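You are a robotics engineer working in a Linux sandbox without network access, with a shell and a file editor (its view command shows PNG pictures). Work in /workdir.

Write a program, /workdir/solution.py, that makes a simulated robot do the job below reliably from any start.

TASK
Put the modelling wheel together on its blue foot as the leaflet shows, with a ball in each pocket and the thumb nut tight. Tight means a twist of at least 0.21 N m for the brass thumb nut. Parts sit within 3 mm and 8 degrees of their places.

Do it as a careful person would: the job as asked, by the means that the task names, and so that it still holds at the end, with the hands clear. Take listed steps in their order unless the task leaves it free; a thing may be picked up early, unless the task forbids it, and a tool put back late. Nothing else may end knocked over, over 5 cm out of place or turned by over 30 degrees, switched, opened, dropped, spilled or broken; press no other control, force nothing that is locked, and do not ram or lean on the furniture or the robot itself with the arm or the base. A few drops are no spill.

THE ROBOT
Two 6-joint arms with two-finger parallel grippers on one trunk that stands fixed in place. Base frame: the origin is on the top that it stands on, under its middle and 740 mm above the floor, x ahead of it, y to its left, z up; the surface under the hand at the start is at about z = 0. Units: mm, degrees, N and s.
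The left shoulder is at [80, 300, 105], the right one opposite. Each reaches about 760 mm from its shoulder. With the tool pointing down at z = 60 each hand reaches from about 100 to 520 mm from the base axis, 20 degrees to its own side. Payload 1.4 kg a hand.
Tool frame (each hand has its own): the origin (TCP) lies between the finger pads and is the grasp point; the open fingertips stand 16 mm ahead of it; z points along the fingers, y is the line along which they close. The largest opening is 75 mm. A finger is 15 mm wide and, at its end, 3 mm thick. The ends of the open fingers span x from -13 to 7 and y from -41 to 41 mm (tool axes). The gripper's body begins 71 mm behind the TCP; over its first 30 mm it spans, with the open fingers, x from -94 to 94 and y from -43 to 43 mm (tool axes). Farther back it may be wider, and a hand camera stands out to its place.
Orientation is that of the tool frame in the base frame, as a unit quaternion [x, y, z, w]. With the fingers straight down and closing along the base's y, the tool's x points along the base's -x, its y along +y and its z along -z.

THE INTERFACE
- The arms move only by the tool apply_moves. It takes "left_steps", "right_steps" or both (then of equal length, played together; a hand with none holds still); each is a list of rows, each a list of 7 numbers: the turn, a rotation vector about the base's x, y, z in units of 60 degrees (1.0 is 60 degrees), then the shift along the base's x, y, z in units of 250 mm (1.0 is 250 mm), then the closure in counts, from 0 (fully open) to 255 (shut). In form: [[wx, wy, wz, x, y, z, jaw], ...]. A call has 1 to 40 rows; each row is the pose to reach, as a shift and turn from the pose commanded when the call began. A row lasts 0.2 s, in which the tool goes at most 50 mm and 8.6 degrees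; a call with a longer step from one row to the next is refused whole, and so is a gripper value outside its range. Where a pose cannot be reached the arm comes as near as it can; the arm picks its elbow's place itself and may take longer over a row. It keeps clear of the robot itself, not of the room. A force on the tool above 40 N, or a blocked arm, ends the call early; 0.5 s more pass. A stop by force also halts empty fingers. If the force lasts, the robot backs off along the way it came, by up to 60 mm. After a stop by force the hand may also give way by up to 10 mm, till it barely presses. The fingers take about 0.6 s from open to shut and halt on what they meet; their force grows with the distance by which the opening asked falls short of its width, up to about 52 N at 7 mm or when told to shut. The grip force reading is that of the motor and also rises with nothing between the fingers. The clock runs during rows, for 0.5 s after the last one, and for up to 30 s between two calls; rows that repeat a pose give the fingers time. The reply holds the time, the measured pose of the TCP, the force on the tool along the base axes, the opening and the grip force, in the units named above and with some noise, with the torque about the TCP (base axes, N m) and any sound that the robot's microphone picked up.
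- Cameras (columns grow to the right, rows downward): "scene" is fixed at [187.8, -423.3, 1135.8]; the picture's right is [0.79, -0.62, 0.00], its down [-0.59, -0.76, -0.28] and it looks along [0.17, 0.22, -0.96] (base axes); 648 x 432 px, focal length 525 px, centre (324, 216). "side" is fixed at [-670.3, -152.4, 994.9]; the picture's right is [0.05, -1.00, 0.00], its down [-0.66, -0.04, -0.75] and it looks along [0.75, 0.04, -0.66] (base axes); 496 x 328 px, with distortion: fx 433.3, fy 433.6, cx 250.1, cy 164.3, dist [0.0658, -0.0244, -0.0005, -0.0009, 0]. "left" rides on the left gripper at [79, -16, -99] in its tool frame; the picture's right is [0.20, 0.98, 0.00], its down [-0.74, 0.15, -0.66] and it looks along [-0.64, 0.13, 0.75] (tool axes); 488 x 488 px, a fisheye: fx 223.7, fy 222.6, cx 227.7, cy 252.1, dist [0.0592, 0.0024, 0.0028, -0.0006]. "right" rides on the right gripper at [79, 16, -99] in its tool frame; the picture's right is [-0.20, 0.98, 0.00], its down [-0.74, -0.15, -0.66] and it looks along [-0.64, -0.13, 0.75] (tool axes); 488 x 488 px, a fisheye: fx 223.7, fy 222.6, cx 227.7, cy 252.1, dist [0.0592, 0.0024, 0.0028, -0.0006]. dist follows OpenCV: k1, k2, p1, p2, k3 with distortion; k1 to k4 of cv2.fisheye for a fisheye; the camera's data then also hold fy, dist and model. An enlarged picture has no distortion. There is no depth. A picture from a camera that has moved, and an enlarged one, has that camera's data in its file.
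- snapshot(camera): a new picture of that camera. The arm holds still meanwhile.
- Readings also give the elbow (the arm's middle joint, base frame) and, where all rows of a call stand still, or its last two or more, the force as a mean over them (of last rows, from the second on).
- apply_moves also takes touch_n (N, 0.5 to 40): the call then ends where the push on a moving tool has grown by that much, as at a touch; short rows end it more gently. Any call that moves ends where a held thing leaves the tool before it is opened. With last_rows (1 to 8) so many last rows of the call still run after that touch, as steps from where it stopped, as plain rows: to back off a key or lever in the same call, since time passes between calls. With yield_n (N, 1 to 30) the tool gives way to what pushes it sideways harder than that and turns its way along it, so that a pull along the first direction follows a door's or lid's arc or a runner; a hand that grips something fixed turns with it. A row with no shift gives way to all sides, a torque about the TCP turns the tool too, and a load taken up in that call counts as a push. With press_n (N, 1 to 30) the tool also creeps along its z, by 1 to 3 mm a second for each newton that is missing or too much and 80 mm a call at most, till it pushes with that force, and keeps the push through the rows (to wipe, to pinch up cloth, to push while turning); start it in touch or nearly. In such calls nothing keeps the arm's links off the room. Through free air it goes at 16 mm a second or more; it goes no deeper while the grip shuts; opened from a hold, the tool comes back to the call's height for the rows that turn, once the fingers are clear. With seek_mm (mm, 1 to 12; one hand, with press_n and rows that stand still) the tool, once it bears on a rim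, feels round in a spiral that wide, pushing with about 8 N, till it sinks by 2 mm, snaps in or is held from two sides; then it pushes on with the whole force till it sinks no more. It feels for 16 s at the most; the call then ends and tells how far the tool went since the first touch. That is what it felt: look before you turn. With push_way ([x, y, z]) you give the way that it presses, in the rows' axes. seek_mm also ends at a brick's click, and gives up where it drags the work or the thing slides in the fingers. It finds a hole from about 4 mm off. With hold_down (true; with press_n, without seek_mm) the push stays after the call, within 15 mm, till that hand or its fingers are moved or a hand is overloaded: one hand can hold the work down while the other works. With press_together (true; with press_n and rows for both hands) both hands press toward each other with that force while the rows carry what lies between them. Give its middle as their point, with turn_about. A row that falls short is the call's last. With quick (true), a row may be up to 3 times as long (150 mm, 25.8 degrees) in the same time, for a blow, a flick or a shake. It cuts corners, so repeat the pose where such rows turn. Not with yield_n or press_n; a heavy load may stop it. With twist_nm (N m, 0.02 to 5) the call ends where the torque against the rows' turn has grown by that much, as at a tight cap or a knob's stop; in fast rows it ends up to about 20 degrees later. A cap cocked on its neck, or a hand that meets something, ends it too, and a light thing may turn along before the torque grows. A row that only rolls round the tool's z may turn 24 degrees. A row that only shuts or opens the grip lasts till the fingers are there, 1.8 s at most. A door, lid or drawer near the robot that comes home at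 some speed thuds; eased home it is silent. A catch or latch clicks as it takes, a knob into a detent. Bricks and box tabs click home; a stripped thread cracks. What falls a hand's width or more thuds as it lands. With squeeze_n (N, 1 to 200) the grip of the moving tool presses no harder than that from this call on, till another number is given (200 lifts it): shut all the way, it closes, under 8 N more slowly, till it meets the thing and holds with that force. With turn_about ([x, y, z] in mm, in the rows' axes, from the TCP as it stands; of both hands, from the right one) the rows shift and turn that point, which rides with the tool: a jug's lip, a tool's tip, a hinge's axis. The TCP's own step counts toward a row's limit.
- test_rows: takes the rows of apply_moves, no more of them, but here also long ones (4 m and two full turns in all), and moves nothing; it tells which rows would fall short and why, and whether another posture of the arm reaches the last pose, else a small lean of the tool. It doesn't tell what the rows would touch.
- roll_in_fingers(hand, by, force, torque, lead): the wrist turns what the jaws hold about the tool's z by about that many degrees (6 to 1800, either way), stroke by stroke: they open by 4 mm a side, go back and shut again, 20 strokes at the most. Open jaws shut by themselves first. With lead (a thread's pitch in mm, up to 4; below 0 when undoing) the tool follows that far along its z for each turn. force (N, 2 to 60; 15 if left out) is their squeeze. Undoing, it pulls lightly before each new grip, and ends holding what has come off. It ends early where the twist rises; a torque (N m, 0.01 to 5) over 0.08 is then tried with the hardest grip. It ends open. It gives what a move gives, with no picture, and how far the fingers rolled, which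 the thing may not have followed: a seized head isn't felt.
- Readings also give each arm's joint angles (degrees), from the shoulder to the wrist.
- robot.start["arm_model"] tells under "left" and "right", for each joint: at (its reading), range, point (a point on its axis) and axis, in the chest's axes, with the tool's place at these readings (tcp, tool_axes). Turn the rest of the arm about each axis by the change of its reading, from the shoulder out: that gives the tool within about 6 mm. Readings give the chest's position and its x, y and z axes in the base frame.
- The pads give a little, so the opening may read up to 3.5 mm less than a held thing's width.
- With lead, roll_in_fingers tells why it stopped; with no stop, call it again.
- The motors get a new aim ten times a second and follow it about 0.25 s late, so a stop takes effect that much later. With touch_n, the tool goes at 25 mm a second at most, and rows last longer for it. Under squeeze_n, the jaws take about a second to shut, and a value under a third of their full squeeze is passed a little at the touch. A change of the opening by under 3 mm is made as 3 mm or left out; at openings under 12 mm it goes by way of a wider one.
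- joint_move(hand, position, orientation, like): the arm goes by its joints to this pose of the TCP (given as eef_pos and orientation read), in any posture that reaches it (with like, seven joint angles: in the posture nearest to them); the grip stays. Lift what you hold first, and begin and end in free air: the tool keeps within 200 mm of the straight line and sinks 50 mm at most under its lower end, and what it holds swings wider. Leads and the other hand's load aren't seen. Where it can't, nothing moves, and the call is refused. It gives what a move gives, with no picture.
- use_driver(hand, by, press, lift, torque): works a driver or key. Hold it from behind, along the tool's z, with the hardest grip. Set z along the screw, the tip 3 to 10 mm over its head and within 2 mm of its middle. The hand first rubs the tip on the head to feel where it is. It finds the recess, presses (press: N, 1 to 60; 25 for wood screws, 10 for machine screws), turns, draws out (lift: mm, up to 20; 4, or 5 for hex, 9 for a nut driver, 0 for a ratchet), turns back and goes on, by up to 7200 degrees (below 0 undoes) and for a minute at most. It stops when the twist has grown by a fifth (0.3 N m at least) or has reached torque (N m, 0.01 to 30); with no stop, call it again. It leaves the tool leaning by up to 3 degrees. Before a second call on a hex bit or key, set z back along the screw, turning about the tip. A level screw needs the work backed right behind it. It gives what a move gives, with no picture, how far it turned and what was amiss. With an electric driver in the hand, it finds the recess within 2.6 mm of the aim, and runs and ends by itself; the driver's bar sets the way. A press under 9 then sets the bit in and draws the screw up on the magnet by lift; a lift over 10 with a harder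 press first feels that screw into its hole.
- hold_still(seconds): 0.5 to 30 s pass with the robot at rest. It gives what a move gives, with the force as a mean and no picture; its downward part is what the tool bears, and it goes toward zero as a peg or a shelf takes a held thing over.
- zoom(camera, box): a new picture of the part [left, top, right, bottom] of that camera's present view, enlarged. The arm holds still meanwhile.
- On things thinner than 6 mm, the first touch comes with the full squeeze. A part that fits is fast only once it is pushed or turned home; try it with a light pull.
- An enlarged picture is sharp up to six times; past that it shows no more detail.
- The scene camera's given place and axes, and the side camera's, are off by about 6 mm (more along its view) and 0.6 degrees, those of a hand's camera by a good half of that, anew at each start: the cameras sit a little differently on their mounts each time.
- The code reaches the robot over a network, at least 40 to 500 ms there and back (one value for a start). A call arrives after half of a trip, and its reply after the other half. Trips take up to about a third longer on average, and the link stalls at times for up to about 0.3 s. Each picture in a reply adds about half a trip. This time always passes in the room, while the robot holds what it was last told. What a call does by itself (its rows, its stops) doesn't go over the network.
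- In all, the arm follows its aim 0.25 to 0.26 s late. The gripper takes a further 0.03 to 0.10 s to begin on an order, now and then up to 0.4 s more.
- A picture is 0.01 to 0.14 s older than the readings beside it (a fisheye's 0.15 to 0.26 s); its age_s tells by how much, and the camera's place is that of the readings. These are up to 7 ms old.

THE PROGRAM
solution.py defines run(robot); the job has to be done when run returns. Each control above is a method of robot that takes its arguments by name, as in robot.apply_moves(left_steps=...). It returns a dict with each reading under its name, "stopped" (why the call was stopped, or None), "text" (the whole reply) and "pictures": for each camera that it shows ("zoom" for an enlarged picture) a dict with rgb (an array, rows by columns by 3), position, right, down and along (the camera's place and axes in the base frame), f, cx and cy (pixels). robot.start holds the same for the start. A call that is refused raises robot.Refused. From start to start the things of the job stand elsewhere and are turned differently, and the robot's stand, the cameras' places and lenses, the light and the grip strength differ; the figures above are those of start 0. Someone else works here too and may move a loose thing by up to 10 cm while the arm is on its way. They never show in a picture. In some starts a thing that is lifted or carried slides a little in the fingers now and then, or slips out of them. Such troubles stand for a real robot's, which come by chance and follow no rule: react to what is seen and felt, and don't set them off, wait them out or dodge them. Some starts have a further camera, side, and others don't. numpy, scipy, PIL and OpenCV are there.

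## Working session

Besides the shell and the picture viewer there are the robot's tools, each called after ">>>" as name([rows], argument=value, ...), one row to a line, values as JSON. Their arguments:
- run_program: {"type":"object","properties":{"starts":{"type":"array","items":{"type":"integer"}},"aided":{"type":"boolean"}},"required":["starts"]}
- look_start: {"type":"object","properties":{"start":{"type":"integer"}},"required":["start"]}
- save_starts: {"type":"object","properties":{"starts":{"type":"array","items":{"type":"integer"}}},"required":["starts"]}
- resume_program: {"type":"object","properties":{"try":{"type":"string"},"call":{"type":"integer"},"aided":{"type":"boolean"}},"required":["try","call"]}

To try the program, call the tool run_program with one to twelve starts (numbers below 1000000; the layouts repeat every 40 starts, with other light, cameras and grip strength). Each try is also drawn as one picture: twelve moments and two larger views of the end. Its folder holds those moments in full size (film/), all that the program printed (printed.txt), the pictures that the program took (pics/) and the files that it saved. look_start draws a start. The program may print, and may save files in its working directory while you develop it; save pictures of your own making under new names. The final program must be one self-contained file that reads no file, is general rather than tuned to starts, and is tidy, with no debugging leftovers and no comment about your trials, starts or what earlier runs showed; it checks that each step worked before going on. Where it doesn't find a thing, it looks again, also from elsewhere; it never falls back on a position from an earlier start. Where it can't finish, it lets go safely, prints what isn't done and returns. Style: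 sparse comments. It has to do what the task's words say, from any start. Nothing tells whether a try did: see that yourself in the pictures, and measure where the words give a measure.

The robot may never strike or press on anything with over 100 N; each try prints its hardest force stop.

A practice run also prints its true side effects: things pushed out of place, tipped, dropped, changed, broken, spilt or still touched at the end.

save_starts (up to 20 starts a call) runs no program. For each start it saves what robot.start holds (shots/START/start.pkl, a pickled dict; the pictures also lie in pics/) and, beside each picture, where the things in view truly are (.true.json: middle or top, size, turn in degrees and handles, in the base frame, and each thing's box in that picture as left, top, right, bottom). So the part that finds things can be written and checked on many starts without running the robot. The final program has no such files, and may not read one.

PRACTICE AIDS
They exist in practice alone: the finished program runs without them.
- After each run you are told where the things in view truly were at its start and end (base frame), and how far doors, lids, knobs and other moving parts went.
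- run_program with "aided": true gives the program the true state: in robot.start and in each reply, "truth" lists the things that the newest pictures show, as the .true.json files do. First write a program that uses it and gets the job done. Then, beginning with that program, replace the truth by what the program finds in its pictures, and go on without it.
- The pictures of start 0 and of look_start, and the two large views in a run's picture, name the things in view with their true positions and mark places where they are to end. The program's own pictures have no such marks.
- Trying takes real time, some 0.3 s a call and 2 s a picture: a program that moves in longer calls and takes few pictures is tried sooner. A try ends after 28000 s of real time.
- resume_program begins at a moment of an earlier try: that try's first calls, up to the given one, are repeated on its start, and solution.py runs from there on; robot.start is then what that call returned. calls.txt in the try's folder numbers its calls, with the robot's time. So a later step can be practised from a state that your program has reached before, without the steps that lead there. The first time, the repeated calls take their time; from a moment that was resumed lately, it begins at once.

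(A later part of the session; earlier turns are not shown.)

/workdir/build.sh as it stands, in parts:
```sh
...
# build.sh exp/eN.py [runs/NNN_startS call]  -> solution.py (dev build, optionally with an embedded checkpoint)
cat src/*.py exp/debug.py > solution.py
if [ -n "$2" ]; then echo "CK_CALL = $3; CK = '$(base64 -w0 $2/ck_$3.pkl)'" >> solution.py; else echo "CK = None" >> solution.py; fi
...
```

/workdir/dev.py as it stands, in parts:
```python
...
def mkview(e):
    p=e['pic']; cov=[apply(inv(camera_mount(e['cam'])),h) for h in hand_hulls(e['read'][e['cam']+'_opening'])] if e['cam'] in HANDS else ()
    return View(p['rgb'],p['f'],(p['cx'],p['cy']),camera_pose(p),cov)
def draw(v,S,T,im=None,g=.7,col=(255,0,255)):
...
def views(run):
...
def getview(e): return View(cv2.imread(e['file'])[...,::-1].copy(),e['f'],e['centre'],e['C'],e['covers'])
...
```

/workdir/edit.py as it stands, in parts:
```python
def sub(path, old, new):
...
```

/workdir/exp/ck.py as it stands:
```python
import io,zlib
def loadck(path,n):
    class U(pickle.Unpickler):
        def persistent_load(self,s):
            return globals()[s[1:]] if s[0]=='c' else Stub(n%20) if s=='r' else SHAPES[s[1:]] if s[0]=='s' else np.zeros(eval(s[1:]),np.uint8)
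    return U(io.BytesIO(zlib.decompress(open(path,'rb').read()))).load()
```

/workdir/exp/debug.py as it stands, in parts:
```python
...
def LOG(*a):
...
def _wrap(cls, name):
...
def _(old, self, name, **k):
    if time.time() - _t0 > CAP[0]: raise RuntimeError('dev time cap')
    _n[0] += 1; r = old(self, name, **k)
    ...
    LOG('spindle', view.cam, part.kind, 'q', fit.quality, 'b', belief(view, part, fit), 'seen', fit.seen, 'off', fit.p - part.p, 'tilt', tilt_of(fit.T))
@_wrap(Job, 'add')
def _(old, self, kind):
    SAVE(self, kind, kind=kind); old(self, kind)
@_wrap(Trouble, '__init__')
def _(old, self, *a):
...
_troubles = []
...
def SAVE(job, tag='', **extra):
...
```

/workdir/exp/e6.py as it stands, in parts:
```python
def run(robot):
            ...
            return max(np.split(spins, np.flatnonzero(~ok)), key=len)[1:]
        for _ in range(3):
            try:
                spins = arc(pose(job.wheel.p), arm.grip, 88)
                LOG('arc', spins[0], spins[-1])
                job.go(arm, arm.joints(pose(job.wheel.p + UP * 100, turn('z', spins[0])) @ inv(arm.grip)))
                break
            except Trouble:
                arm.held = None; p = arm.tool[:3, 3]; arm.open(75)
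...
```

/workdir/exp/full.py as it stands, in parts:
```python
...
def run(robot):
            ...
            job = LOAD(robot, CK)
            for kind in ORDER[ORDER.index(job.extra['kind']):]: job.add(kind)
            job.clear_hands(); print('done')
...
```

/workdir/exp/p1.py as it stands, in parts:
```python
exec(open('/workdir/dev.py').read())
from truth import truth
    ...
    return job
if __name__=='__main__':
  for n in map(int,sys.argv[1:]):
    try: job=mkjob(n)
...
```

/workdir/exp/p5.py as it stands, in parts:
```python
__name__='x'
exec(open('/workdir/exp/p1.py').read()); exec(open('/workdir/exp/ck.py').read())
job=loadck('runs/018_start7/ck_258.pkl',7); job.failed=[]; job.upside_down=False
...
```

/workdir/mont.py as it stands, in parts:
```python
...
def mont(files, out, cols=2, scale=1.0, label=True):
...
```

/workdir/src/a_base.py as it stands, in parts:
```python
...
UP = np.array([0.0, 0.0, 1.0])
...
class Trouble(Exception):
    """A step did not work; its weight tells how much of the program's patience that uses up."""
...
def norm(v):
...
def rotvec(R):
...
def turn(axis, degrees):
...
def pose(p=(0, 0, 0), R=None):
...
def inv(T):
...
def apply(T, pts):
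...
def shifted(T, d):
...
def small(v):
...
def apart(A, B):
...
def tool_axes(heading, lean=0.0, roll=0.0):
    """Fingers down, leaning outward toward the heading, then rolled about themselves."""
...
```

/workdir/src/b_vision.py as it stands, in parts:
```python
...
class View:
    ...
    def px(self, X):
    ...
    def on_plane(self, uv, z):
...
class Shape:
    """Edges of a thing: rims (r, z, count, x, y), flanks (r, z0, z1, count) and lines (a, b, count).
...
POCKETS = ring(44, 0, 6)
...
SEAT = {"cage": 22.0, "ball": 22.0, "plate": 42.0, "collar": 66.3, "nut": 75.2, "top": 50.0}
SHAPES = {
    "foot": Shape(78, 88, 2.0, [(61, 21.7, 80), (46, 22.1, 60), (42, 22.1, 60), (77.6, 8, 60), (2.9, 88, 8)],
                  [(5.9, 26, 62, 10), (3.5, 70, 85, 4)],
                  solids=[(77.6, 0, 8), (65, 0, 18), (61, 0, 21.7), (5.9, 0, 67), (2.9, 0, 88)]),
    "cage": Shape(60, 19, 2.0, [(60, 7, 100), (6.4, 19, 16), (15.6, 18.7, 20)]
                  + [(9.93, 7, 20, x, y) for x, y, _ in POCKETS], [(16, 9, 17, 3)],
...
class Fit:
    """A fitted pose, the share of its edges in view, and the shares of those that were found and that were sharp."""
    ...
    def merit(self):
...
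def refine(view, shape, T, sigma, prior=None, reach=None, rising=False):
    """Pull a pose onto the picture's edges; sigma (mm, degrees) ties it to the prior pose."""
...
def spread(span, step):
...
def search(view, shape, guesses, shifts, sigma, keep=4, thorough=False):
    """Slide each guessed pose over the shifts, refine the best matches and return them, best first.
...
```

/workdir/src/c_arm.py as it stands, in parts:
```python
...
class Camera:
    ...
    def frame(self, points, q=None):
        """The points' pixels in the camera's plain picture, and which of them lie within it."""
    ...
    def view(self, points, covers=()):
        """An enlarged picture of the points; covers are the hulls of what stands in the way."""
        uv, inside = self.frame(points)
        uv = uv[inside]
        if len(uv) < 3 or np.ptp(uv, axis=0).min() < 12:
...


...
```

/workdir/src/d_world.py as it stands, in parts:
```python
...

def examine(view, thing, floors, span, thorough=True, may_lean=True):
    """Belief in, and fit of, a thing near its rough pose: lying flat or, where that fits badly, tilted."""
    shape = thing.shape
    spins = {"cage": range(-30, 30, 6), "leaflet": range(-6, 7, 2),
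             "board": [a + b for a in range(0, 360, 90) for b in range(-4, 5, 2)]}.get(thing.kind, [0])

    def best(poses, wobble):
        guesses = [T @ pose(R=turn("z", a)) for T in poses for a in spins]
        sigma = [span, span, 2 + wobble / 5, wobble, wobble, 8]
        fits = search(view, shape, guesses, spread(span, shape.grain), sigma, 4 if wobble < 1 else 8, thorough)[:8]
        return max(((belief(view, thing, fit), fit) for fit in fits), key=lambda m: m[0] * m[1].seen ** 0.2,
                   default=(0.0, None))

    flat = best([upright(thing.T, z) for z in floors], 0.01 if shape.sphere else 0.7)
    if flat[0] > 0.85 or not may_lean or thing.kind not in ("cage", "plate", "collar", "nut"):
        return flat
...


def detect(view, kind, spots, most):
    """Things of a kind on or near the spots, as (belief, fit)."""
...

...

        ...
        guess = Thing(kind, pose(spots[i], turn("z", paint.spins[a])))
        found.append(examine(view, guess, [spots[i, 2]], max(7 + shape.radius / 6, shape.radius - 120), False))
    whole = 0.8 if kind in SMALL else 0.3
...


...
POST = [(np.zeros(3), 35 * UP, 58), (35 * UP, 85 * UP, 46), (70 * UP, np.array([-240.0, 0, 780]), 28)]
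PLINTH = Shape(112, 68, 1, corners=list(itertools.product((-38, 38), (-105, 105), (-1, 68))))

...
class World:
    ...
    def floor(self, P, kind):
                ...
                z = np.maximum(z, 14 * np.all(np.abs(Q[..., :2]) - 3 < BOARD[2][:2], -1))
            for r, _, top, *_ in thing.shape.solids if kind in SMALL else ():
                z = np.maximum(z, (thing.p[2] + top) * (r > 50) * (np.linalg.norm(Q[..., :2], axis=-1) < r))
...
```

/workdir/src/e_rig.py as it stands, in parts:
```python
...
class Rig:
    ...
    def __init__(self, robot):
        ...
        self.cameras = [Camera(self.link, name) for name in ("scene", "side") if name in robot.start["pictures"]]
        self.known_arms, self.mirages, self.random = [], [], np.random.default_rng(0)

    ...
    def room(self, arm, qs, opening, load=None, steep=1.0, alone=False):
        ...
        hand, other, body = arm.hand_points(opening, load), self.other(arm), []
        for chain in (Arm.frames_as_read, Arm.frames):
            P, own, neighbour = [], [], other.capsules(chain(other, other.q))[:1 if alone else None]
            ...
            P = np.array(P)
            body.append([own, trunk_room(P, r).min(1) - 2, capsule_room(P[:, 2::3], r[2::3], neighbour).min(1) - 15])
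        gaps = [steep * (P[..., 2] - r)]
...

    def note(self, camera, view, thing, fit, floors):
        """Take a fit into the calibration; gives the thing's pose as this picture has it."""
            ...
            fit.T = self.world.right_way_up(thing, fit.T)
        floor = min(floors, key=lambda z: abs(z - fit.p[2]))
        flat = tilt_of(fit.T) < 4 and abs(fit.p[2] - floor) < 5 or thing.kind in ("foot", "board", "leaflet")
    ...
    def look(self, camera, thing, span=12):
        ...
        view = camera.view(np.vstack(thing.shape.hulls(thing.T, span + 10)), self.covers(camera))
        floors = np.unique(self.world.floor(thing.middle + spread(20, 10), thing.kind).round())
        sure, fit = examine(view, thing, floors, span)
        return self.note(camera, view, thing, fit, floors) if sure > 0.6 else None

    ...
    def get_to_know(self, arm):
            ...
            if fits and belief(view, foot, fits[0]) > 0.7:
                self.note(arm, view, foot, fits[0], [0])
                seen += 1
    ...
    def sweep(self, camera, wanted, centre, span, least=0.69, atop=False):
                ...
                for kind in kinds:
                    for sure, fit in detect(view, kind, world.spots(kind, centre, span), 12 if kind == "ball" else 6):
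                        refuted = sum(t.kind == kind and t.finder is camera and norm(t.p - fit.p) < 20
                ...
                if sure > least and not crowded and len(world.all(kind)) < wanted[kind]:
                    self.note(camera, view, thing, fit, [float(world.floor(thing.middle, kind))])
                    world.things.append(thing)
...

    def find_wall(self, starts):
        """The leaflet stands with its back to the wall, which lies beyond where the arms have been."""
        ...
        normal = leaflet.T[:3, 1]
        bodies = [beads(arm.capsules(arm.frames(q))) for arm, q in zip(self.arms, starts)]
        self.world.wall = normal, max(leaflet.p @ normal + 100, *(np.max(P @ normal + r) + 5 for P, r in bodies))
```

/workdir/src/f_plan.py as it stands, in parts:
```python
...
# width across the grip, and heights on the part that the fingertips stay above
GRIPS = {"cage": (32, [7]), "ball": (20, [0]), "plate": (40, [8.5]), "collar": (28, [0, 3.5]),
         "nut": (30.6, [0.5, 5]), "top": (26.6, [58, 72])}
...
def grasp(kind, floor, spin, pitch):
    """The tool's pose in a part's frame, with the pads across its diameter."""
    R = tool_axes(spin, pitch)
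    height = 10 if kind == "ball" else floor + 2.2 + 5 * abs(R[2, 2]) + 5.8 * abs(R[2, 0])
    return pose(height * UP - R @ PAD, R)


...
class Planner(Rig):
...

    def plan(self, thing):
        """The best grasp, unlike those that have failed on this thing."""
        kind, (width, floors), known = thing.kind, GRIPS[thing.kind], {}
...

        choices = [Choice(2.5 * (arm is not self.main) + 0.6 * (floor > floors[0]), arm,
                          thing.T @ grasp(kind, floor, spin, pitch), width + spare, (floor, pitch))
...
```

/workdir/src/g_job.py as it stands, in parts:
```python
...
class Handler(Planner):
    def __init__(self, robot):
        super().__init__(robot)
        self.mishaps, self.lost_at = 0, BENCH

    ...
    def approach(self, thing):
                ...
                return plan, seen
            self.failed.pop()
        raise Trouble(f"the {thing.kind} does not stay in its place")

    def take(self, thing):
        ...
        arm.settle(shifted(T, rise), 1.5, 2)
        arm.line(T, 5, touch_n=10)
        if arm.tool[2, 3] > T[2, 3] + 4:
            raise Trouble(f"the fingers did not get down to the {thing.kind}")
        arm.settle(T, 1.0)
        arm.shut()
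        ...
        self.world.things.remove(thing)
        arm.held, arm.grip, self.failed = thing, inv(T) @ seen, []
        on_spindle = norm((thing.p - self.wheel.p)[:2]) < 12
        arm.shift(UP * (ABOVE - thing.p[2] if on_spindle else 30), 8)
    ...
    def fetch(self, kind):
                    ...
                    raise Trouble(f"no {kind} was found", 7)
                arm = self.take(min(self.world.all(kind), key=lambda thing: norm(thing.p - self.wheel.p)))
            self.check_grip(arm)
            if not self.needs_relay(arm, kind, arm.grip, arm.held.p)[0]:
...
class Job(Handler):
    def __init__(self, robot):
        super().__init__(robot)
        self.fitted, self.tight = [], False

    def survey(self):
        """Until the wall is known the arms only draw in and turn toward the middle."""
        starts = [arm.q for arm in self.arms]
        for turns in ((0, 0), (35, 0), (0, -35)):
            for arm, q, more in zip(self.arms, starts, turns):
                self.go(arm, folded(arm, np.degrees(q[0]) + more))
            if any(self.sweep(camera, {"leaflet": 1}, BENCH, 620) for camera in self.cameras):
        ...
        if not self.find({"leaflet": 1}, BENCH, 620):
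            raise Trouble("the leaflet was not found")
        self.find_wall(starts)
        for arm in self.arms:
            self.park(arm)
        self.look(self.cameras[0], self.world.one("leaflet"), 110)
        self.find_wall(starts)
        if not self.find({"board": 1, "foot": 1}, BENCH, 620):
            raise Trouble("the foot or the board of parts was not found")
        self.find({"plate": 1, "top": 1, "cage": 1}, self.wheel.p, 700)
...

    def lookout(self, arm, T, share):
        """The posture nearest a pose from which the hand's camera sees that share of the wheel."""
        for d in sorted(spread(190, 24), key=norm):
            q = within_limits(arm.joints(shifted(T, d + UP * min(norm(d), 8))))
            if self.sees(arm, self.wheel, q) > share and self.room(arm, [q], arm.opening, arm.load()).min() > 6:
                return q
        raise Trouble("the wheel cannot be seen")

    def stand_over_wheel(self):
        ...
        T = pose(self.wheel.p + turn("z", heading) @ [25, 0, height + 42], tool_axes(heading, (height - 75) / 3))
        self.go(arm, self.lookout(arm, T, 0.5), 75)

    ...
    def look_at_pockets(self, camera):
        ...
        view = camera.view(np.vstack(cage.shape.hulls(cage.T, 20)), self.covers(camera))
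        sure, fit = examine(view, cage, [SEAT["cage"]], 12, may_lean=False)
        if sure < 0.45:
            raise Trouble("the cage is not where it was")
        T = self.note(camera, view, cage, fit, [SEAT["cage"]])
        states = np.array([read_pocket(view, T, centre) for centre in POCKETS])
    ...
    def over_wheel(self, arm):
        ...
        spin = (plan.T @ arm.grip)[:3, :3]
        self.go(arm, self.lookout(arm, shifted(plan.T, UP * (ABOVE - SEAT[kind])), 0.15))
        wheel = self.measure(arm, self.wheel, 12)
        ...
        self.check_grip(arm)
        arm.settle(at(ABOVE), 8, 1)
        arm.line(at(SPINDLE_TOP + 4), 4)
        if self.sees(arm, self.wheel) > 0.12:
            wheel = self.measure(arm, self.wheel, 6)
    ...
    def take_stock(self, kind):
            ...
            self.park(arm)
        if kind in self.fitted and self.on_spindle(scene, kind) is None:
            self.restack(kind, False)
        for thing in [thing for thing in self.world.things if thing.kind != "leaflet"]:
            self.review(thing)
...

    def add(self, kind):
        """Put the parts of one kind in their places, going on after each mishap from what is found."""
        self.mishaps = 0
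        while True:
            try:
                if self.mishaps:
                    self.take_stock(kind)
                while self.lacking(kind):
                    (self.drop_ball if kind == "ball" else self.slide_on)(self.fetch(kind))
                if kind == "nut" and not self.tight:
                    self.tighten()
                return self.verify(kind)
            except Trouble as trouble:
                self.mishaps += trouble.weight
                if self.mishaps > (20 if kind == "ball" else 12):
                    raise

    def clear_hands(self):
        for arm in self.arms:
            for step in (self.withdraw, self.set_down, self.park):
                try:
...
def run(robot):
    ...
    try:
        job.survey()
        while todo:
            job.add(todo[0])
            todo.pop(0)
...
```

```bash
cd /workdir
cat > ed1.py <<'E'
from edit import sub
d,e,g,c='src/d_world.py','src/e_rig.py','src/g_job.py','src/c_arm.py'
sub(d,'itertools.product((-38, 38), (-105, 105), (-1, 68))','itertools.product((-43, 43), (-110, 110), (-1, 73))')
sub(d,'PLINTH = Shape(112, 68, 1,','PLINTH = Shape(118, 73, 1,')
sub(e,'''        for chain in (Arm.frames_as_read, Arm.frames):''','''        for chain, margin in ((Arm.frames_as_read, 2), (Arm.frames, -4)):''')
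sub(e,'''            body.append([own, trunk_room(P, r).min(1) - 2, capsule_room(P[:, 2::3], r[2::3], neighbour).min(1) - 15])''',
'''            body.append([own, trunk_room(P, r).min(1) - margin,
                         capsule_room(P[:, 2::3], r[2::3], neighbour).min(1) - 15])''')
# floors as a function
sub(d,'''def examine(view, thing, floors, span, thorough=True, may_lean=True):
    """Belief in, and fit of, a thing near its rough pose: lying flat or, where that fits badly, tilted."""
    shape = thing.shape
''','''def examine(view, thing, floor, span, thorough=True, may_lean=True):
    """Belief in, and fit of, a thing near its rough pose: flat on its floor or, where that fits badly, tilted."""
    shape, floors = thing.shape, np.unique(floor(thing.middle + spread(20, 10), thing.kind).round())
''')
sub(d,'''    def best(poses, wobble):
''','''    def merit(match):
        sure, fit = match
        unsupported = tilt_of(fit.T) < 4 and abs(floor(fit.p, thing.kind) - fit.p[2]) > 5
        return sure * fit.seen ** 0.2 * (1 - 0.2 * unsupported)

    def best(poses, wobble):
''')
sub(d,'''        return max(((belief(view, thing, fit), fit) for fit in fits), key=lambda m: m[0] * m[1].seen ** 0.2,
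                   default=(0.0, None))

    flat = best([upright(thing.T, z) for z in floors], 0.01 if shape.sphere else 0.7)
''','''        return max(((belief(view, thing, fit), fit) for fit in fits), key=merit, default=(0.0, Fit(thing.T)))

    flat = max((best([upright(thing.T, z)], 0.01 if shape.sphere else 0.7) for z in floors), key=merit)
''')
sub(d,'''def detect(view, kind, spots, most):''','''def detect(view, kind, spots, floor, most):''')
sub(d,'''examine(view, guess, [spots[i, 2]], max(''','''examine(view, guess, floor, max(''')
sub(e,'''    def note(self, camera, view, thing, fit, floors):''','''    def note(self, camera, view, thing, fit):''')
sub(e,'''        floor = min(floors, key=lambda z: abs(z - fit.p[2]))''','''        floor = min(self.world.floor(fit.p + spread(10, 10), thing.kind), key=lambda z: abs(z - fit.p[2]))''')
sub(e,'''        floors = np.unique(self.world.floor(thing.middle + spread(20, 10), thing.kind).round())
        sure, fit = examine(view, thing, floors, span)
        return self.note(camera, view, thing, fit, floors) if sure > 0.6 else None''','''        sure, fit = examine(view, thing, self.world.floor, span)
        return self.note(camera, view, thing, fit) if sure > 0.6 else None''')
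sub(e,'self.note(arm, view, foot, fits[0], [0])','self.note(arm, view, foot, fits[0])')
sub(e,'''                    for sure, fit in detect(view, kind, world.spots(kind, centre, span), 12 if kind == "ball" else 6):''',
'''                    spots = world.spots(kind, centre, span)
                    for sure, fit in detect(view, kind, spots, world.floor, 12 if kind == "ball" else 6):''')
sub(e,'self.note(camera, view, thing, fit, [float(world.floor(thing.middle, kind))])','self.note(camera, view, thing, fit)')
sub(d,'''            for r, _, top, *_ in thing.shape.solids if kind in SMALL else ():''','''            if thing.kind == "foot" and kind == "cage":
                z = np.maximum(z, SEAT[kind] * (np.linalg.norm(Q[..., :2], axis=-1) < 45))
            for r, _, top, *_ in thing.shape.solids if kind in SMALL else ():''')
sub(g,'examine(view, cage, [SEAT["cage"]], 12, may_lean=False)','examine(view, cage, self.world.floor, 12, may_lean=False)')
sub(g,'self.note(camera, view, cage, fit, [SEAT["cage"]])','self.note(camera, view, cage, fit)')
sub(c,'''        uv, inside = self.frame(points)
        uv = uv[inside]''','''        uv, inside = self.frame(np.linspace(points.mean(0), points, 8).reshape(-1, 3))
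        uv = uv[inside]''')
E
python ed1.py; ls runs/023_start12/ck*; cat exp/p1.py | head -30; cat > /tmp/b2.py <<'E'
exec(open('/workdir/dev.py').read())
exec(open('/workdir/exp/p1.py').read().split('\nfor ')[0].split('\nif __name__')[0].replace("exec(open('/workdir/dev.py').read())",''))
exec(open('/workdir/exp/ck.py').read())
f=sorted(glob.glob('runs/023_start12/ck*'),key=lambda f:int(f.split('_')[-1][:-4]))[2]
job=loadck(f,12); job.filled[0]=False; job.restack()
for p in [(45,168),(45,173),(60,170),(80,170),(25,170)]:
    b=Thing('ball',pose([*p,0])); job.world.things.append(b); c=job.plan(b); job.world.things.remove(b)
    print(p,*((c.arm.name,round(c.cost,2),c.style,c.opening,np.degrees(c.arm.joints(c.T)), job.room(c.arm,[c.arm.joints(shifted(c.T,h*UP)) for h in (0,15,50)],c.opening,steep=4,alone=True).min(0)[:4]) if c else ['none']))
E
python /tmp/b2.py
```

```text
runs/023_start12/ck_17.pkl
runs/023_start12/ck_250.pkl
runs/023_start12/ck_279.pkl
runs/023_start12/ck_305.pkl
runs/023_start12/ck_413.pkl
runs/023_start12/ck_58.pkl
exec(open('/workdir/dev.py').read())
from truth import truth
KIND={'brass ball cage':'cage','steel ball':'ball','aluminium turning plate':'plate','steel collar':'collar','round plywood top':'top','brass thumb nut':'nut','iron wheel foot':'foot','bearing board':'board','leaflet':'leaflet'}
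class Stub:
    class Refused(Exception): pass
    def __init__(s,n): s.start=pickle.load(open(f'/workdir/shots/{n}/start.pkl','rb'))
def setq(job,arm,q):
    T=fk(arm.name,q); job.link.last[arm.name+'_eef_pos']=T[:3,3].tolist(); job.link.last[arm.name+'_orientation']=quaternion(T)
def mkjob(n):
    job=Job(Stub(n))
    for t in truth(n):
        k=KIND.get(t['name'])
        if k: job.world.things.append(Thing(k,pose([*t['centre'][:2],t['centre'][2]-10 if k=='ball' else max(t['foot_top_z'][0],0)],turn('z',0 if k=='ball' else t['yaw']))))
    job.find_wall([a.q for a in job.arms])
    job.go=lambda arm,q:(job.route(arm,q),setq(job,arm,q))
    for a in job.arms:
        job.go(a,folded(a,0)); job.park(a)
    return job
if __name__=='__main__':
  for n in map(int,sys.argv[1:]):
    try: job=mkjob(n)
    except Exception as e: print(n,'skip',repr(e)); continue
    out=[]; t0=time.time()
    if not job.wheel: print(n,'no foot'); continue
    for k in ['cage']+['ball']*6+['plate','collar','nut','top']:
        th=min(job.world.all(k),key=lambda t:norm(t.p-job.wheel.p),default=None)
        if not th: out.append(k+'?')
        else:
            c=job.plan(th)
            job.world.things.remove(th)
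(45, 168) left 11.76 (0, np.int64(-8)) 36 [-87.2   -8.5   48.68 -31.1    3.23 -12.  ] [  6.95   1.16 234.82  16.54]
(45, 173) left 14.32 (0, np.int64(-16)) 36 [-92.21   0.08  44.29 -27.08   2.15  -1.92] [  4.53   0.61 215.07  13.6 ]
(60, 170) left 11.37 (0, np.int64(-16)) 36 [-88.25   0.74  43.69 -27.06   1.05   1.88] [  3.12   3.61 210.17  13.6 ]
(80, 170) right 7.45 (0, 44) 36 [ 83.33  19.84  23.32 -87.95 -18.55 -12.7 ] [169.74   1.34  58.93  10.11]
(25, 170) right 3.24 (0, 38) 36 [ 99.87  26.24   9.09 -68.46  19.69  36.7 ] [173.24   4.28  58.73  10.52]
```

```bash
cd /workdir && cat > ed1.py <<'E'
from edit import sub
d,e,g,c,f='src/d_world.py','src/e_rig.py','src/g_job.py','src/c_arm.py','src/f_plan.py'
sub(f,'"ball": (20, [0]),','"ball": (20, [0, 4]),')
sub(f,'''    """The tool's pose in a part's frame, with the pads across its diameter."""
    R = tool_axes(spin, pitch)
    height = 10 if kind == "ball" else floor + 2.2 + 5 * abs(R[2, 2]) + 5.8 * abs(R[2, 0])
    return pose(height * UP - R @ PAD, R)
''','''    """The tool's pose in a part's frame, with the pads across its diameter; a ball may lie nearer their corner."""
    R = tool_axes(spin, pitch)
    if kind == "ball":
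        return pose(10 * UP - R @ (PAD + floor * np.array([-0.9, 0, 0.5])), R)
    return pose(UP * (floor + 2.2 + 5 * abs(R[2, 2]) + 5.8 * abs(R[2, 0])) - R @ PAD, R)
''')
sub(f,'''0.6 * (floor > floors[0])''','''0.8 * (floor > floors[0])''')
sub(g,'''        arm.line(T, 5, touch_n=10)
        if arm.tool[2, 3] > T[2, 3] + 4:
            raise Trouble(f"the fingers did not get down to the {thing.kind}")
''','''        for _ in range(3):
            arm.line(T, 5, touch_n=10)
            if arm.tool[2, 3] < T[2, 3] + 4:
                break
        else:
            raise Trouble(f"the fingers did not get down to the {thing.kind}")
''')
sub(g,'''        """The posture nearest a pose from which the hand's camera sees that share of the wheel."""
        for d in sorted(spread(190, 24), key=norm):
            q = within_limits(arm.joints(shifted(T, d + UP * min(norm(d), 8))))
            if self.sees(arm, self.wheel, q) > share and self.room(arm, [q], arm.opening, arm.load()).min() > 6:
                return q
        raise Trouble("the wheel cannot be seen")
''','''        """The posture nearest a pose from which the hand's camera sees a good share of the wheel."""
        for least, d in itertools.product((share, 0.3, 0.15), sorted(spread(190, 24), key=norm)):
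            q = within_limits(arm.joints(shifted(T, d + UP * min(norm(d), 8))))
            if self.sees(arm, self.wheel, q) > least and self.room(arm, [q], arm.opening, arm.load()).min() > 6:
                return q
        raise Trouble("the wheel cannot be seen")
''')
sub(g,'def lookout(self, arm, T, share):','def lookout(self, arm, T):')
sub(g,'itertools.product((share, 0.3, 0.15)','itertools.product((0.5, 0.3, 0.15)')
sub(g,'self.lookout(arm, T, 0.5)','self.lookout(arm, T)')
sub(g,'UP * (ABOVE - SEAT[kind])), 0.15))','UP * (ABOVE - SEAT[kind]))))')
sub(g,'if self.sees(arm, self.wheel) > 0.12:','if self.sees(arm, self.wheel) > (0.3 if kind == "top" else 0.15):')
sub(g,'''        if kind in self.fitted and self.on_spindle(scene, kind) is None:
            self.restack(kind, False)
''','''        if kind in self.fitted:
            self.review(self.wheel)
            self.restack(kind, self.on_spindle(scene, kind) is not None)
''')
E
python ed1.py; cat > /tmp/b3.py <<'E'
exec(open('/workdir/dev.py').read())
exec(open('/workdir/exp/p1.py').read().split('\nfor ')[0].split('\nif __name__')[0].replace("exec(open('/workdir/dev.py').read())",''))
exec(open('/workdir/exp/ck.py').read())
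for n in (1,2,4,6,12,18,43):
  fs=sorted(glob.glob(f'runs/023_start{n}/ck*'),key=lambda f:int(f.split('_')[-1][:-4])); out=[]
  for i,kind,pitches in ((2,'plate',(8,)),(5,'top',(8,32,60))):
    job=loadck(fs[i],n); arm=job.main; th=job.world.one(kind); job.world.things.remove(th)
    for pitch in pitches:
      arm.held=th; arm.grip=inv(grasp(kind,GRIPS[kind][1][0],0,pitch)); job.link.last[arm.name+'_opening']=GRIPS[kind][0]
      plan=job.onto_wheel(arm,kind,arm.grip)
      if not plan: out.append('none'); continue
      T=shifted(plan.T,UP*(ABOVE-SEAT[kind])); t=time.time(); q=job.lookout(arm,T)
      out.append(f'{kind}{pitch} {job.sees(arm,job.wheel,arm.joints(T)):.2f}->{job.sees(arm,job.wheel,q):.2f} {(arm.frames(q)[-1]-T)[:3,3].round()} {time.time()-t:.1f}s')
  print(n,' | '.join(out))
E
python /tmp/b3.py
```

```text
1 plate8 0.21->0.51 [ 48. -24.   8.] 0.1s | top8 0.00->0.50 [96. -0.  8.] 0.3s | top32 0.04->0.50 [ 48. -96.   8.] 0.4s | top60 0.03->0.63 [-94.  99.   4.] 0.3s
2 plate8 0.15->0.54 [ 48. -48.   8.] 0.1s | top8 0.00->0.56 [83. 65.  9.] 0.1s | top32 0.03->0.60 [ 72. -96.   8.] 0.4s | top60 0.00->0.41 [  24. -144.    8.] 1.6s
4 plate8 0.20->0.53 [48. 24.  8.] 0.1s | top8 0.00->0.53 [98. 25.  8.] 0.3s | top32 0.04->0.51 [ 72. -96.   8.] 0.4s | top60 0.00->0.93 [ -65. -192.    8.] 0.5s
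6 plate8 0.16->0.62 [48. 48.  8.] 0.1s | none | top32 0.04->0.51 [ 72. -96.   8.] 0.4s | top60 0.01->1.00 [-236.   52.   20.] 0.7s
12 plate8 0.20->0.54 [48. 24.  8.] 0.1s | top8 0.00->0.63 [94. 61.  8.] 0.2s | top32 0.04->0.53 [ 96. -48.   8.] 0.4s | top60 0.03->0.71 [-106. -175.   20.] 0.9s
18 plate8 0.21->0.54 [48. 24.  8.] 0.1s | top8 0.00->0.53 [101.   2.   8.] 0.3s | top32 0.04->0.50 [ 72. -96.   8.] 0.4s | top60 0.01->0.78 [ -63. -178.   13.] 0.5s
43 plate8 0.20->0.51 [ 48. -24.   8.] 0.1s | none | top32 0.04->0.52 [48. 96.  8.] 0.4s | top60 0.04->0.53 [-48. 168.   8.] 0.9s
```

```bash
cd /workdir && grep -E "TRUE|cage" runs/023_start6/log.txt | head -12 | cut -c1-170; grep -c TRUE runs/023_*/log.txt; cat > ed1.py <<'E'
from edit import sub
d,e,g,c,f='src/d_world.py','src/e_rig.py','src/g_job.py','src/c_arm.py','src/f_plan.py'
sub(g,'itertools.product((0.5, 0.3, 0.15)','itertools.product((0.45, 0.3, 0.15)')
sub(g,'''        arm.settle(at(ABOVE), 8, 1)
''','''        self.go(arm, arm.joints(at(ABOVE)))
''')
sub(g,'''            if not plan:
                raise Trouble(f"there is no way to take the {thing.kind}", 2)
            arm, crowding = plan.arm, self.crowding(plan, HOVER)
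            self.failed.append(plan)
''','''            self.failed.append(plan or Choice(T=planned))
            if not plan:
                raise Trouble(f"there is no way to take the {thing.kind}", 2)
            arm, crowding = plan.arm, self.crowding(plan, HOVER)
''')
sub(g,'''        arm.held, arm.grip, self.failed = thing, inv(T) @ seen, []
''','''        self.failed.pop()
        arm.held, arm.grip = thing, inv(T) @ seen
''')
sub(g,'''                arm = self.take(min(self.world.all(kind), key=lambda thing: norm(thing.p - self.wheel.p)))
''','''                arm = self.take(min(self.world.all(kind), key=self.difficulty))
''')
sub(f,'''    def plan(self, thing):
''','''    def difficulty(self, thing):
        return sum(apart(failed.T, thing.T)[0] < 25 for failed in self.failed), norm(thing.p - self.wheel.p)

    def plan(self, thing):
''')
sub(g,'''        self.fitted, self.tight = [], False

    def survey(self):
        """Until the wall is known the arms only draw in and turn toward the middle."""
        starts = [arm.q for arm in self.arms]
        for turns in ((0, 0), (35, 0), (0, -35)):
            for arm, q, more in zip(self.arms, starts, turns):
''','''        self.fitted, self.tight = [], False

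    def find_room(self):
        """Until the wall is known the arms only draw in and turn toward the middle."""
        for turns in ((0, 0), (35, 0), (0, -35)):
            for arm, q, more in zip(self.arms, self.first_postures, turns):
''')
sub(g,'''        self.find_wall(starts)
        for arm in self.arms:
            self.park(arm)
        self.look(self.cameras[0], self.world.one("leaflet"), 110)
        self.find_wall(starts)
''','''        self.find_wall()

    def survey(self):
        if not self.world.wall:
            self.find_room()
        for arm in self.arms:
            self.park(arm)
        self.look(self.cameras[0], self.world.one("leaflet"), 110)
        self.find_wall()
''')
sub(e,'''    def find_wall(self, starts):''','''    def find_wall(self):''')
sub(e,'''zip(self.arms, starts)]''','''zip(self.arms, self.first_postures)]''')
sub(e,'''        self.known_arms, self.mirages, self.random''','''        self.first_postures = [arm.q for arm in self.arms]
        self.known_arms, self.mirages, self.random''')
sub(g,'raise Trouble("the leaflet was not found")','raise Trouble("the leaflet was not found", 5)')
sub(g,'raise Trouble("the foot or the board of parts was not found")','raise Trouble("the foot or the board of parts was not found", 7)')
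sub(g,'''    def add(self, kind):
        """Put the parts of one kind in their places, going on after each mishap from what is found."""
        self.mishaps = 0
        while True:
            try:
                if self.mishaps:
                    self.take_stock(kind)
                while self.lacking(kind):
                    (self.drop_ball if kind == "ball" else self.slide_on)(self.fetch(kind))
                if kind == "nut" and not self.tight:
                    self.tighten()
                return self.verify(kind)
            except Trouble as trouble:
                self.mishaps += trouble.weight
                if self.mishaps > (20 if kind == "ball" else 12):
                    raise
''','''    def add(self, kind):
        while self.lacking(kind):
            (self.drop_ball if kind == "ball" else self.slide_on)(self.fetch(kind))
        if kind == "nut" and not self.tight:
            self.tighten()
        self.verify(kind)

    def persist(self, step, kind=None):
        """Go on with a step after each mishap, from what is found then, until patience runs out."""
        mishaps = 0
        while True:
            try:
                if mishaps and kind:
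                    self.take_stock(kind)
                return step(kind) if kind else step()
            except (Trouble, ValueError, RuntimeError) as trouble:
                mishaps += getattr(trouble, "weight", 2)
                if mishaps > (24 if kind == "ball" else 14):
                    raise Trouble(str(trouble)) from None
''')
sub(g,'''        job.survey()
        while todo:
            job.add(todo[0])''','''        job.persist(job.survey)
        while todo:
            job.persist(job.add, todo[0])''')
sub(g,'self.mishaps, self.lost_at = 0, BENCH','self.lost_at = BENCH')
E
python ed1.py; grep -n "mishaps" src/*.py; sed -i 's/job.find_wall(\[a.q for a in job.arms\])/job.find_wall()/' exp/p1.py
python - <<'E'
from edit import sub
p='exp/debug.py'
sub(p,"""@_wrap(Job, 'add')
def _(old, self, kind):
    SAVE(self, kind, kind=kind); old(self, kind)
""","""@_wrap(Job, 'persist')
def _(old, self, step, kind=None):
    if kind: SAVE(self, kind, kind=kind)
    def logged(f):
        def g(*a):
            try: return f(*a)
            except (ValueError, RuntimeError): LOG('TROUBLE', traceback.format_exc()); _troubles.append(f'{_n[0]}:EXC'); raise
        return g
    old(self, logged(step), kind)
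""")
sub(p,"RuntimeError('dev time cap')","TimeoutError('dev time cap')")
sub('exp/full.py',"job.add(kind)","job.persist(job.add, kind)")
E
```

```text
[8] note scene cage q 0.97 seen 1.0 shift [0. 0. 0.] tilt 0.0 mark [435.6  34.7  14. ] local [ 0.  0. -0.] 0.0
[20] CHECKPOINT cage
[20] PLAN cage [435.3  35.2  14. ] right 1.33 (7, 16) 48 [ 41.5  51.6 -41.4 -26.7  -1.5  -3.5] cpu 1.97
[35] WEAK cage 0.24 0.24 1.0
[35] TROUBLE the cage is not where it was
[49] spindle scene cage q 0.23 b 0.0 seen 1.0 off [ 0.2 -3.5 44.9] tilt 0.6
[50] note scene cage q 0.97 seen 1.0 shift [0. 0. 0.] tilt 0.02 mark [429.1  37.9  14. ] local [-0. -0. -0.] 0.0
[50] PLAN cage [429.1  37.9  14. ] right 2.53 (7, 24) 48 [ 44.1  46.5 -31.3 -27.3  16.8  41.9] cpu 1.86
[52] note right cage q 0.96 seen 1.0 shift [1.9 1.  1.5] tilt 0.11 mark [429.2  38.2  14. ] local [0.2 0.8 0.3] 0.02
[54] note right cage q 0.95 seen 0.9 shift [ 0.4 -0.3 -0.7] tilt 0.15 mark [429.2  38.2  14. ] local [ 0.1 -0.2 -0.3] 0.06
[59] grip cage q 0.96 seen 0.86 d [-0.3  0.1 -1.5] [-0.4  0.1  0. ]
[62] grip cage q 0.95 seen 0.86 d [-0.1  0.   0.1] [-0.  -0.1  0. ]
runs/023_start1/log.txt:12
runs/023_start10/log.txt:3
runs/023_start11/log.txt:13
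runs/023_start12/log.txt:14
runs/023_start16/log.txt:0
runs/023_start18/log.txt:12
runs/023_start2/log.txt:13
runs/023_start4/log.txt:16
runs/023_start43/log.txt:15
runs/023_start49/log.txt:11
runs/023_start6/log.txt:12
runs/023_start7/log.txt:14
src/g_job.py:408:        mishaps = 0
src/g_job.py:411:                if mishaps and kind:
src/g_job.py:415:                mishaps += getattr(trouble, "weight", 2)
src/g_job.py:416:                if mishaps > (24 if kind == "ball" else 14):
```

```bash
cd /workdir; grep -E "note|calib" runs/023_start6/log.txt | head -32 | cut -c1-150; python mont.py /tmp/m.png 2 0.8 runs/023_start6/v0035*.jpg runs/023_start6/v0052*.jpg
```

```text
[3] note scene leaflet q 0.81 seen 1.0 shift [0. 0. 0.] tilt 0.31 mark [669.9 -95.3   0. ] local [-0.   0.   0.1] 0.04
[6] note scene leaflet q 0.83 seen 0.92 shift [-2.7 -1.8  4.5] tilt 1.59 mark [675.8 -89.6   0. ] local [-0.4  0.1  0.2] 0.04
[7] note scene board q 0.98 seen 1.0 shift [0. 0. 0.] tilt 0.03 mark [387.5  71.6  -0. ] local [ 0.  0. -0.] 0.0
[7] note scene foot q 0.95 seen 1.0 shift [0. 0. 0.] tilt 0.01 mark [ 301.1 -180.7   -0. ] local [ 0.5  0.3 -0. ] 0.0
[8] note scene cage q 0.97 seen 1.0 shift [0. 0. 0.] tilt 0.0 mark [435.6  34.7  14. ] local [ 0.  0. -0.] 0.0
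[8] note scene plate q 0.97 seen 0.91 shift [0. 0. 0.] tilt 0.11 mark [ 258.5 -376.3   -0. ] local [ 0.1  0.1 -0. ] 0.02
[8] note scene top q 0.94 seen 1.0 shift [0. 0. 0.] tilt 0.26 mark [ 538.8 -504.1    0. ] local [ 0.1 -0.1  0. ] 0.04
[20] note scene ball q 0.81 seen 1.0 shift [0. 0. 0.] tilt 0.0 mark [234.4  -3.9  -0. ] local [ 0.  0. -0.] 0.0
[20] note scene collar q 0.98 seen 1.0 shift [0. 0. 0.] tilt 0.02 mark [332.7 254.5  -0. ] local [ 0.  0. -0.] 0.0
[20] note scene ball q 0.69 seen 1.0 shift [0. 0. 0.] tilt 0.0 mark [296.7 311.2   0. ] local [ 0.1 -0.1  0. ] 0.0
[20] note scene nut q 0.96 seen 1.0 shift [0. 0. 0.] tilt 0.01 mark [179.8 -56.   -0. ] local [ 0. -0. -0.] 0.0
[20] note scene ball q 0.67 seen 1.0 shift [0. 0. 0.] tilt 0.0 mark [231.4 104.7  -0. ] local [-0. -0.  0.] 0.0
[20] note scene ball q 0.62 seen 1.0 shift [0. 0. 0.] tilt 0.0 mark [ 455.2 -179.1   -0. ] local [ 0. -0.  0.] 0.0
[20] note scene ball q 0.58 seen 1.0 shift [0. 0. 0.] tilt 0.0 mark [454.1 182.4  14. ] local [0.  0.1 0. ] 0.0
[20] note scene ball q 0.56 seen 1.0 shift [0. 0. 0.] tilt 0.0 mark [515.3 -89.   -0. ] local [-0. -0.  0.] 0.0
[24] note right foot q 0.92 seen 1.0 shift [-30.3 -25.2 -12.1] tilt 6.56 mark [ 301.  -180.5    0. ] local [-0.1 -0.   0.1] 0.07
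[26] note right foot q 0.96 seen 1.0 shift [-1.3  3.  -2. ] tilt 1.03 mark [ 300.9 -179.1    0. ] local [-0.1  0.2 -0.1] 0.03
[28] note right foot q 0.98 seen 1.0 shift [0.7 0.3 1. ] tilt 0.41 mark [ 301.2 -179.1   -0. ] local [ 0.1 -0.   0.1] 0.02
[30] note right foot q 0.96 seen 0.94 shift [ 2.5  2.2 -0.4] tilt 0.46 mark [ 301.6 -178.7   -0. ] local [ 0.7  0.8 -0.2] 0.09
[32] note right foot q 0.99 seen 1.0 shift [-0.8  0.5 -0.1] tilt 0.17 mark [ 301.5 -178.8   -0. ] local [-0.3  0.3  0.1] 0.02
[32] calib right [-1.  -2.6  1.8] [-0.2 -0.9 -0.  -0.   0.1 -0.2 -5.9 -1.4 -0.3  0.   0.   0.1  0.2  1.9 -0. ] [-0.1 -0.3 -0.3] [ 0.1 -0.4 -0.1] mount
[37] note scene board q 0.99 seen 1.0 shift [ 0.   0.  -1.1] tilt 0.25 mark [387.1  73.8  -0. ] local [-0.   0.1 -0.1] 0.05
[38] note scene foot q 0.99 seen 1.0 shift [ 1.3 -0.3 -2.3] tilt 0.29 mark [ 299.9 -179.7   -0. ] local [ 0.2 -0.1 -0.3] 0.04
[39] note scene plate q 0.81 seen 1.0 shift [ 0.4  0.2 -0.9] tilt 0.15 mark [ 256.7 -375.5   -0. ] local [ 0.1  0.1 -0.1] 0.02
[40] note scene top q 0.93 seen 1.0 shift [-1.   0.7  1.8] tilt 0.68 mark [ 533.  -501.6    0. ] local [-0.2  0.2  0.4] 0.26
[41] note scene ball q 0.75 seen 1.0 shift [-0.1 -0.2  0. ] tilt 0.0 mark [228.5  -1.9   0. ] local [-0. -0.  0.] 0.0
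[42] note scene collar q 0.96 seen 1.0 shift [-0.1 -0.1  0. ] tilt 0.11 mark [326.4 257.2   0. ] local [-0. -0.  0.] 0.01
[43] note scene ball q 0.81 seen 1.0 shift [ 0.4 -4.1 -0. ] tilt 0.0 mark [290.8 310.4   0.1] local [ 0.1 -0.3 -0.1] 0.0
[44] note scene nut q 0.91 seen 1.0 shift [-0.  -0.1 -0.3] tilt 0.05 mark [173.9 -54.1   0. ] local [-0. -0. -0.] 0.01
[45] note scene ball q 0.77 seen 1.0 shift [ 0.2 -3.2 -0. ] tilt 0.0 mark [225.5 104.3  -0. ] local [ 0.1 -0.3 -0. ] 0.0
[46] note scene ball q 0.85 seen 1.0 shift [ 1.7 -0.2 -0. ] tilt 0.0 mark [ 450.8 -176.8   -0.1] local [ 0.2 -0.   0.1] 0.0
[47] note scene ball q 0.56 seen 1.0 shift [ 0.7  0.9 -0. ] tilt 0.0 mark [448.5 185.9  14. ] local [ 0.2  0.2 -0. ] 0.0
```

View /tmp/m.png

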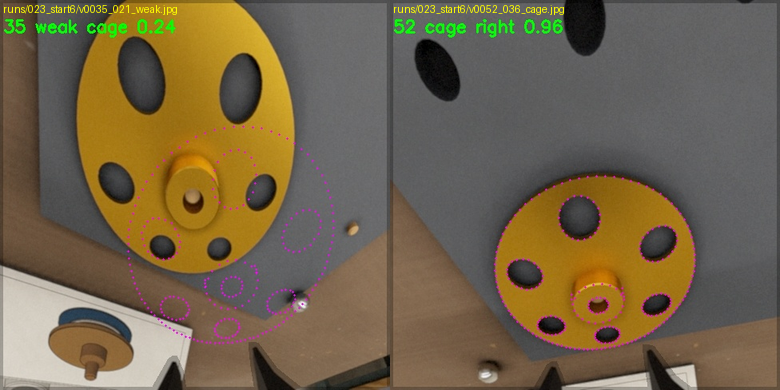

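```bash
cd /workdir && f(){ awk -F'[][]' -v a=$2 -v b=$3 '$2>=a && $2<=b' runs/$1/log.txt | cut -c1-200; }; f 023_start6 50 52; grep TRUE runs/023_start6/log.txt | head -5; cat > /tmp/b4.py <<'E'
exec(open('/workdir/dev.py').read())
ims=[]
for e in views('023_start6'):
    if e['call'] in (35,52):
        print(e['call'],e['C'][:3],e['T'][:3,3],e['f'],e['centre'],e['file']); v=getview(e); ims.append(draw(v,SHAPES['cage'],e['T']))
        import json; print(json.load(open(e['file'][:-4]+'.json')))
mont(ims,'/tmp/m.png',2,0.8)
E
python /tmp/b4.py
```

```text
[50] note scene cage q 0.97 seen 1.0 shift [0. 0. 0.] tilt 0.02 mark [429.1  37.9  14. ] local [-0. -0. -0.] 0.0
[50] PLAN cage [429.1  37.9  14. ] right 2.53 (7, 24) 48 [ 44.1  46.5 -31.3 -27.3  16.8  41.9] cpu 1.86
[51]    . r 33 [458.9 492.1 -71. ] 92  p [419.3  19.4  89.8] F [-1.7 -2.4 -1.1] tz -0.02 w 49.0 g 0.1 t 101.5 
[52] note right cage q 0.96 seen 1.0 shift [1.9 1.  1.5] tilt 0.11 mark [429.2  38.2  14. ] local [0.2 0.8 0.3] 0.02
[93] TRUE ball [ 319. -158.   32.] tilt 30
[109] TRUE ball [ 318. -204.   32.] tilt 31
[129] TRUE ball [ 282. -136.   32.] tilt 39
[145] TRUE ball [ 279. -224.   32.] tilt 16
[209] TRUE ball [ 243. -157.   32.] tilt 53
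35 [[ -0.57   0.46   0.68 362.35]
 [  0.82   0.25   0.52 -20.26]
 [  0.07   0.85  -0.51 151.53]] [435.85  36.55  14.  ] 269.1 [266.3 488.9] /workdir/runs/023_start6/pics/044_zoom.png
{'position': [350.0, -29.4, 155.6], 'right': [-0.5568, 0.8293, 0.0469], 'down': [0.5207, 0.3045, 0.7976], 'along': [0.6472, 0.4686, -0.6013], 'f': 269.1, 'cx': 266.3, 'cy': 488.9, 'age_s': 0.203}
52 [[  0.18   0.4    0.9  313.01]
 [  0.98  -0.15  -0.13  50.1 ]
 [  0.09   0.9   -0.42 154.65]] [429.05  37.86  14.  ] 321.1 [262.1 502.8] /workdir/runs/023_start6/pics/064_zoom.png
{'position': [309.7, 40.2, 152.8], 'right': [0.1944, 0.9809, 0.0048], 'down': [0.4593, -0.0953, 0.8831], 'along': [0.8668, -0.1695, -0.4691], 'f': 321.1, 'cx': 262.1, 'cy': 502.8, 'age_s': 0.191}
```

View /tmp/m.png

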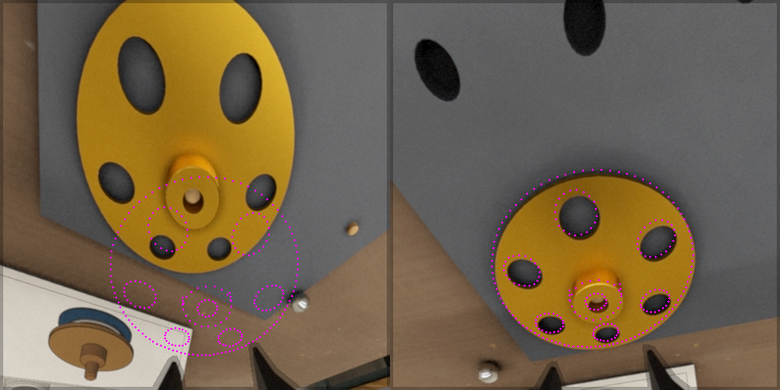

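```bash
cd /workdir && cat > /tmp/b4.py <<'E'
exec(open('/workdir/dev.py').read())
for e in views('023_start6'):
    if e['call']==35:
        v=getview(e); S=SHAPES['cage']
        fits=search(v,S,[e['T']@pose(R=turn('z',a)) for a in range(0,60,5)],spread(80,2),[50,50,20,8,8,8],12)
        f=fits[0]; print(f.quality,f.p,tilt_of(f.T),np.degrees(rotvec(f.T[:3,:3]@e['T'][:3,:3].T)))
        print('ball',v.on_plane([375,379],24),'peg',v.on_plane([441,286],26))
    if e['call']==52:
        v=getview(e); print('ball',v.on_plane([122,465],24), np.degrees(rotvec(e['T'])))
E
python /tmp/b4.py; python truth.py 6 | cut -c1-150; sed -n 33,37p runs/023_start6/calls.txt | cut -c1-200
```

```text
0.2862595419847328 [418.65  -3.62  13.83] 4.212204151153131 [-4.29  0.66 48.93]
ball [402.94  94.44  24.  ] peg [358.72  77.42  26.  ]
ball [491.89 -73.19  24.  ] [0.   0.   0.44]
6 plate 235,-376,12 | board 368,72,13 | cage 415,35,24 | nut 159,-55,6 | foot 280,-180,44 | leaf 651,-91,133 | top 514,-505,48 | b 212,103,10 | b 495,
     {'plate': '136x24', 'board': '235x26', 'cage': '117x19', 'nut': '31x12', 'foot': '156x88', 'leaf': '193x265', 'top': '180x95', 'b': '20x20', 'col
33 74.0 s apply_moves
34 75.0 s apply_moves
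35 75.1 s zoom
36 84.2 s apply_moves
37 84.3 s zoom
```

```bash
cd /workdir && cat > /tmp/b4.py <<'E'
exec(open('/workdir/dev.py').read())
for e in views('023_start6'):
    if e['call']==35:
        v=getview(e); S=SHAPES['cage']
        uv=np.array([(141,78),(241,91),(261,192),(219,248),(162,246),(116,183)])/0.8
        for order in (1,-1):
            r=least_squares(lambda x:(v.px(apply(e['T']@small(x),POCKETS[::order]+7*UP))-uv).ravel(),np.r_[0,0,0,0,0,-2.5])
            T=e['T']@small(r.x); f=refine(v,S,T,[50]*6); print(r.cost,T[:3,3],tilt_of(T),f.quality,f.p,f.T[:3,2],norm(f.p-v.eye),norm(e['T'][:3,3]-v.eye))
E
python /tmp/b4.py; cp runs/023_start6/pics/044_zoom.png /tmp/m.png; ls runs/023_start6/film
```

```text
0.3906713754480015 [404.03   7.83 -15.71] 166.57380070917552 1.0 [404.31   8.18 -16.11] [-0.15 -0.14 -0.98] 175.14213229802036 165.97116818992498
0.3906713754478787 [401.57   5.7  -29.33] 13.42619924740719 0.964 [402.28   6.32 -29.66] [0.14 0.13 0.98] 187.4373397215763 165.97116818992498
00_0s.png
01_42s.png
02_84s.png
03_127s.png
04_161s.png
05_231s.png
06_295s.png
07_415s.png
08_520s.png
09_714s.png
10_839s.png
11_944s.png
```

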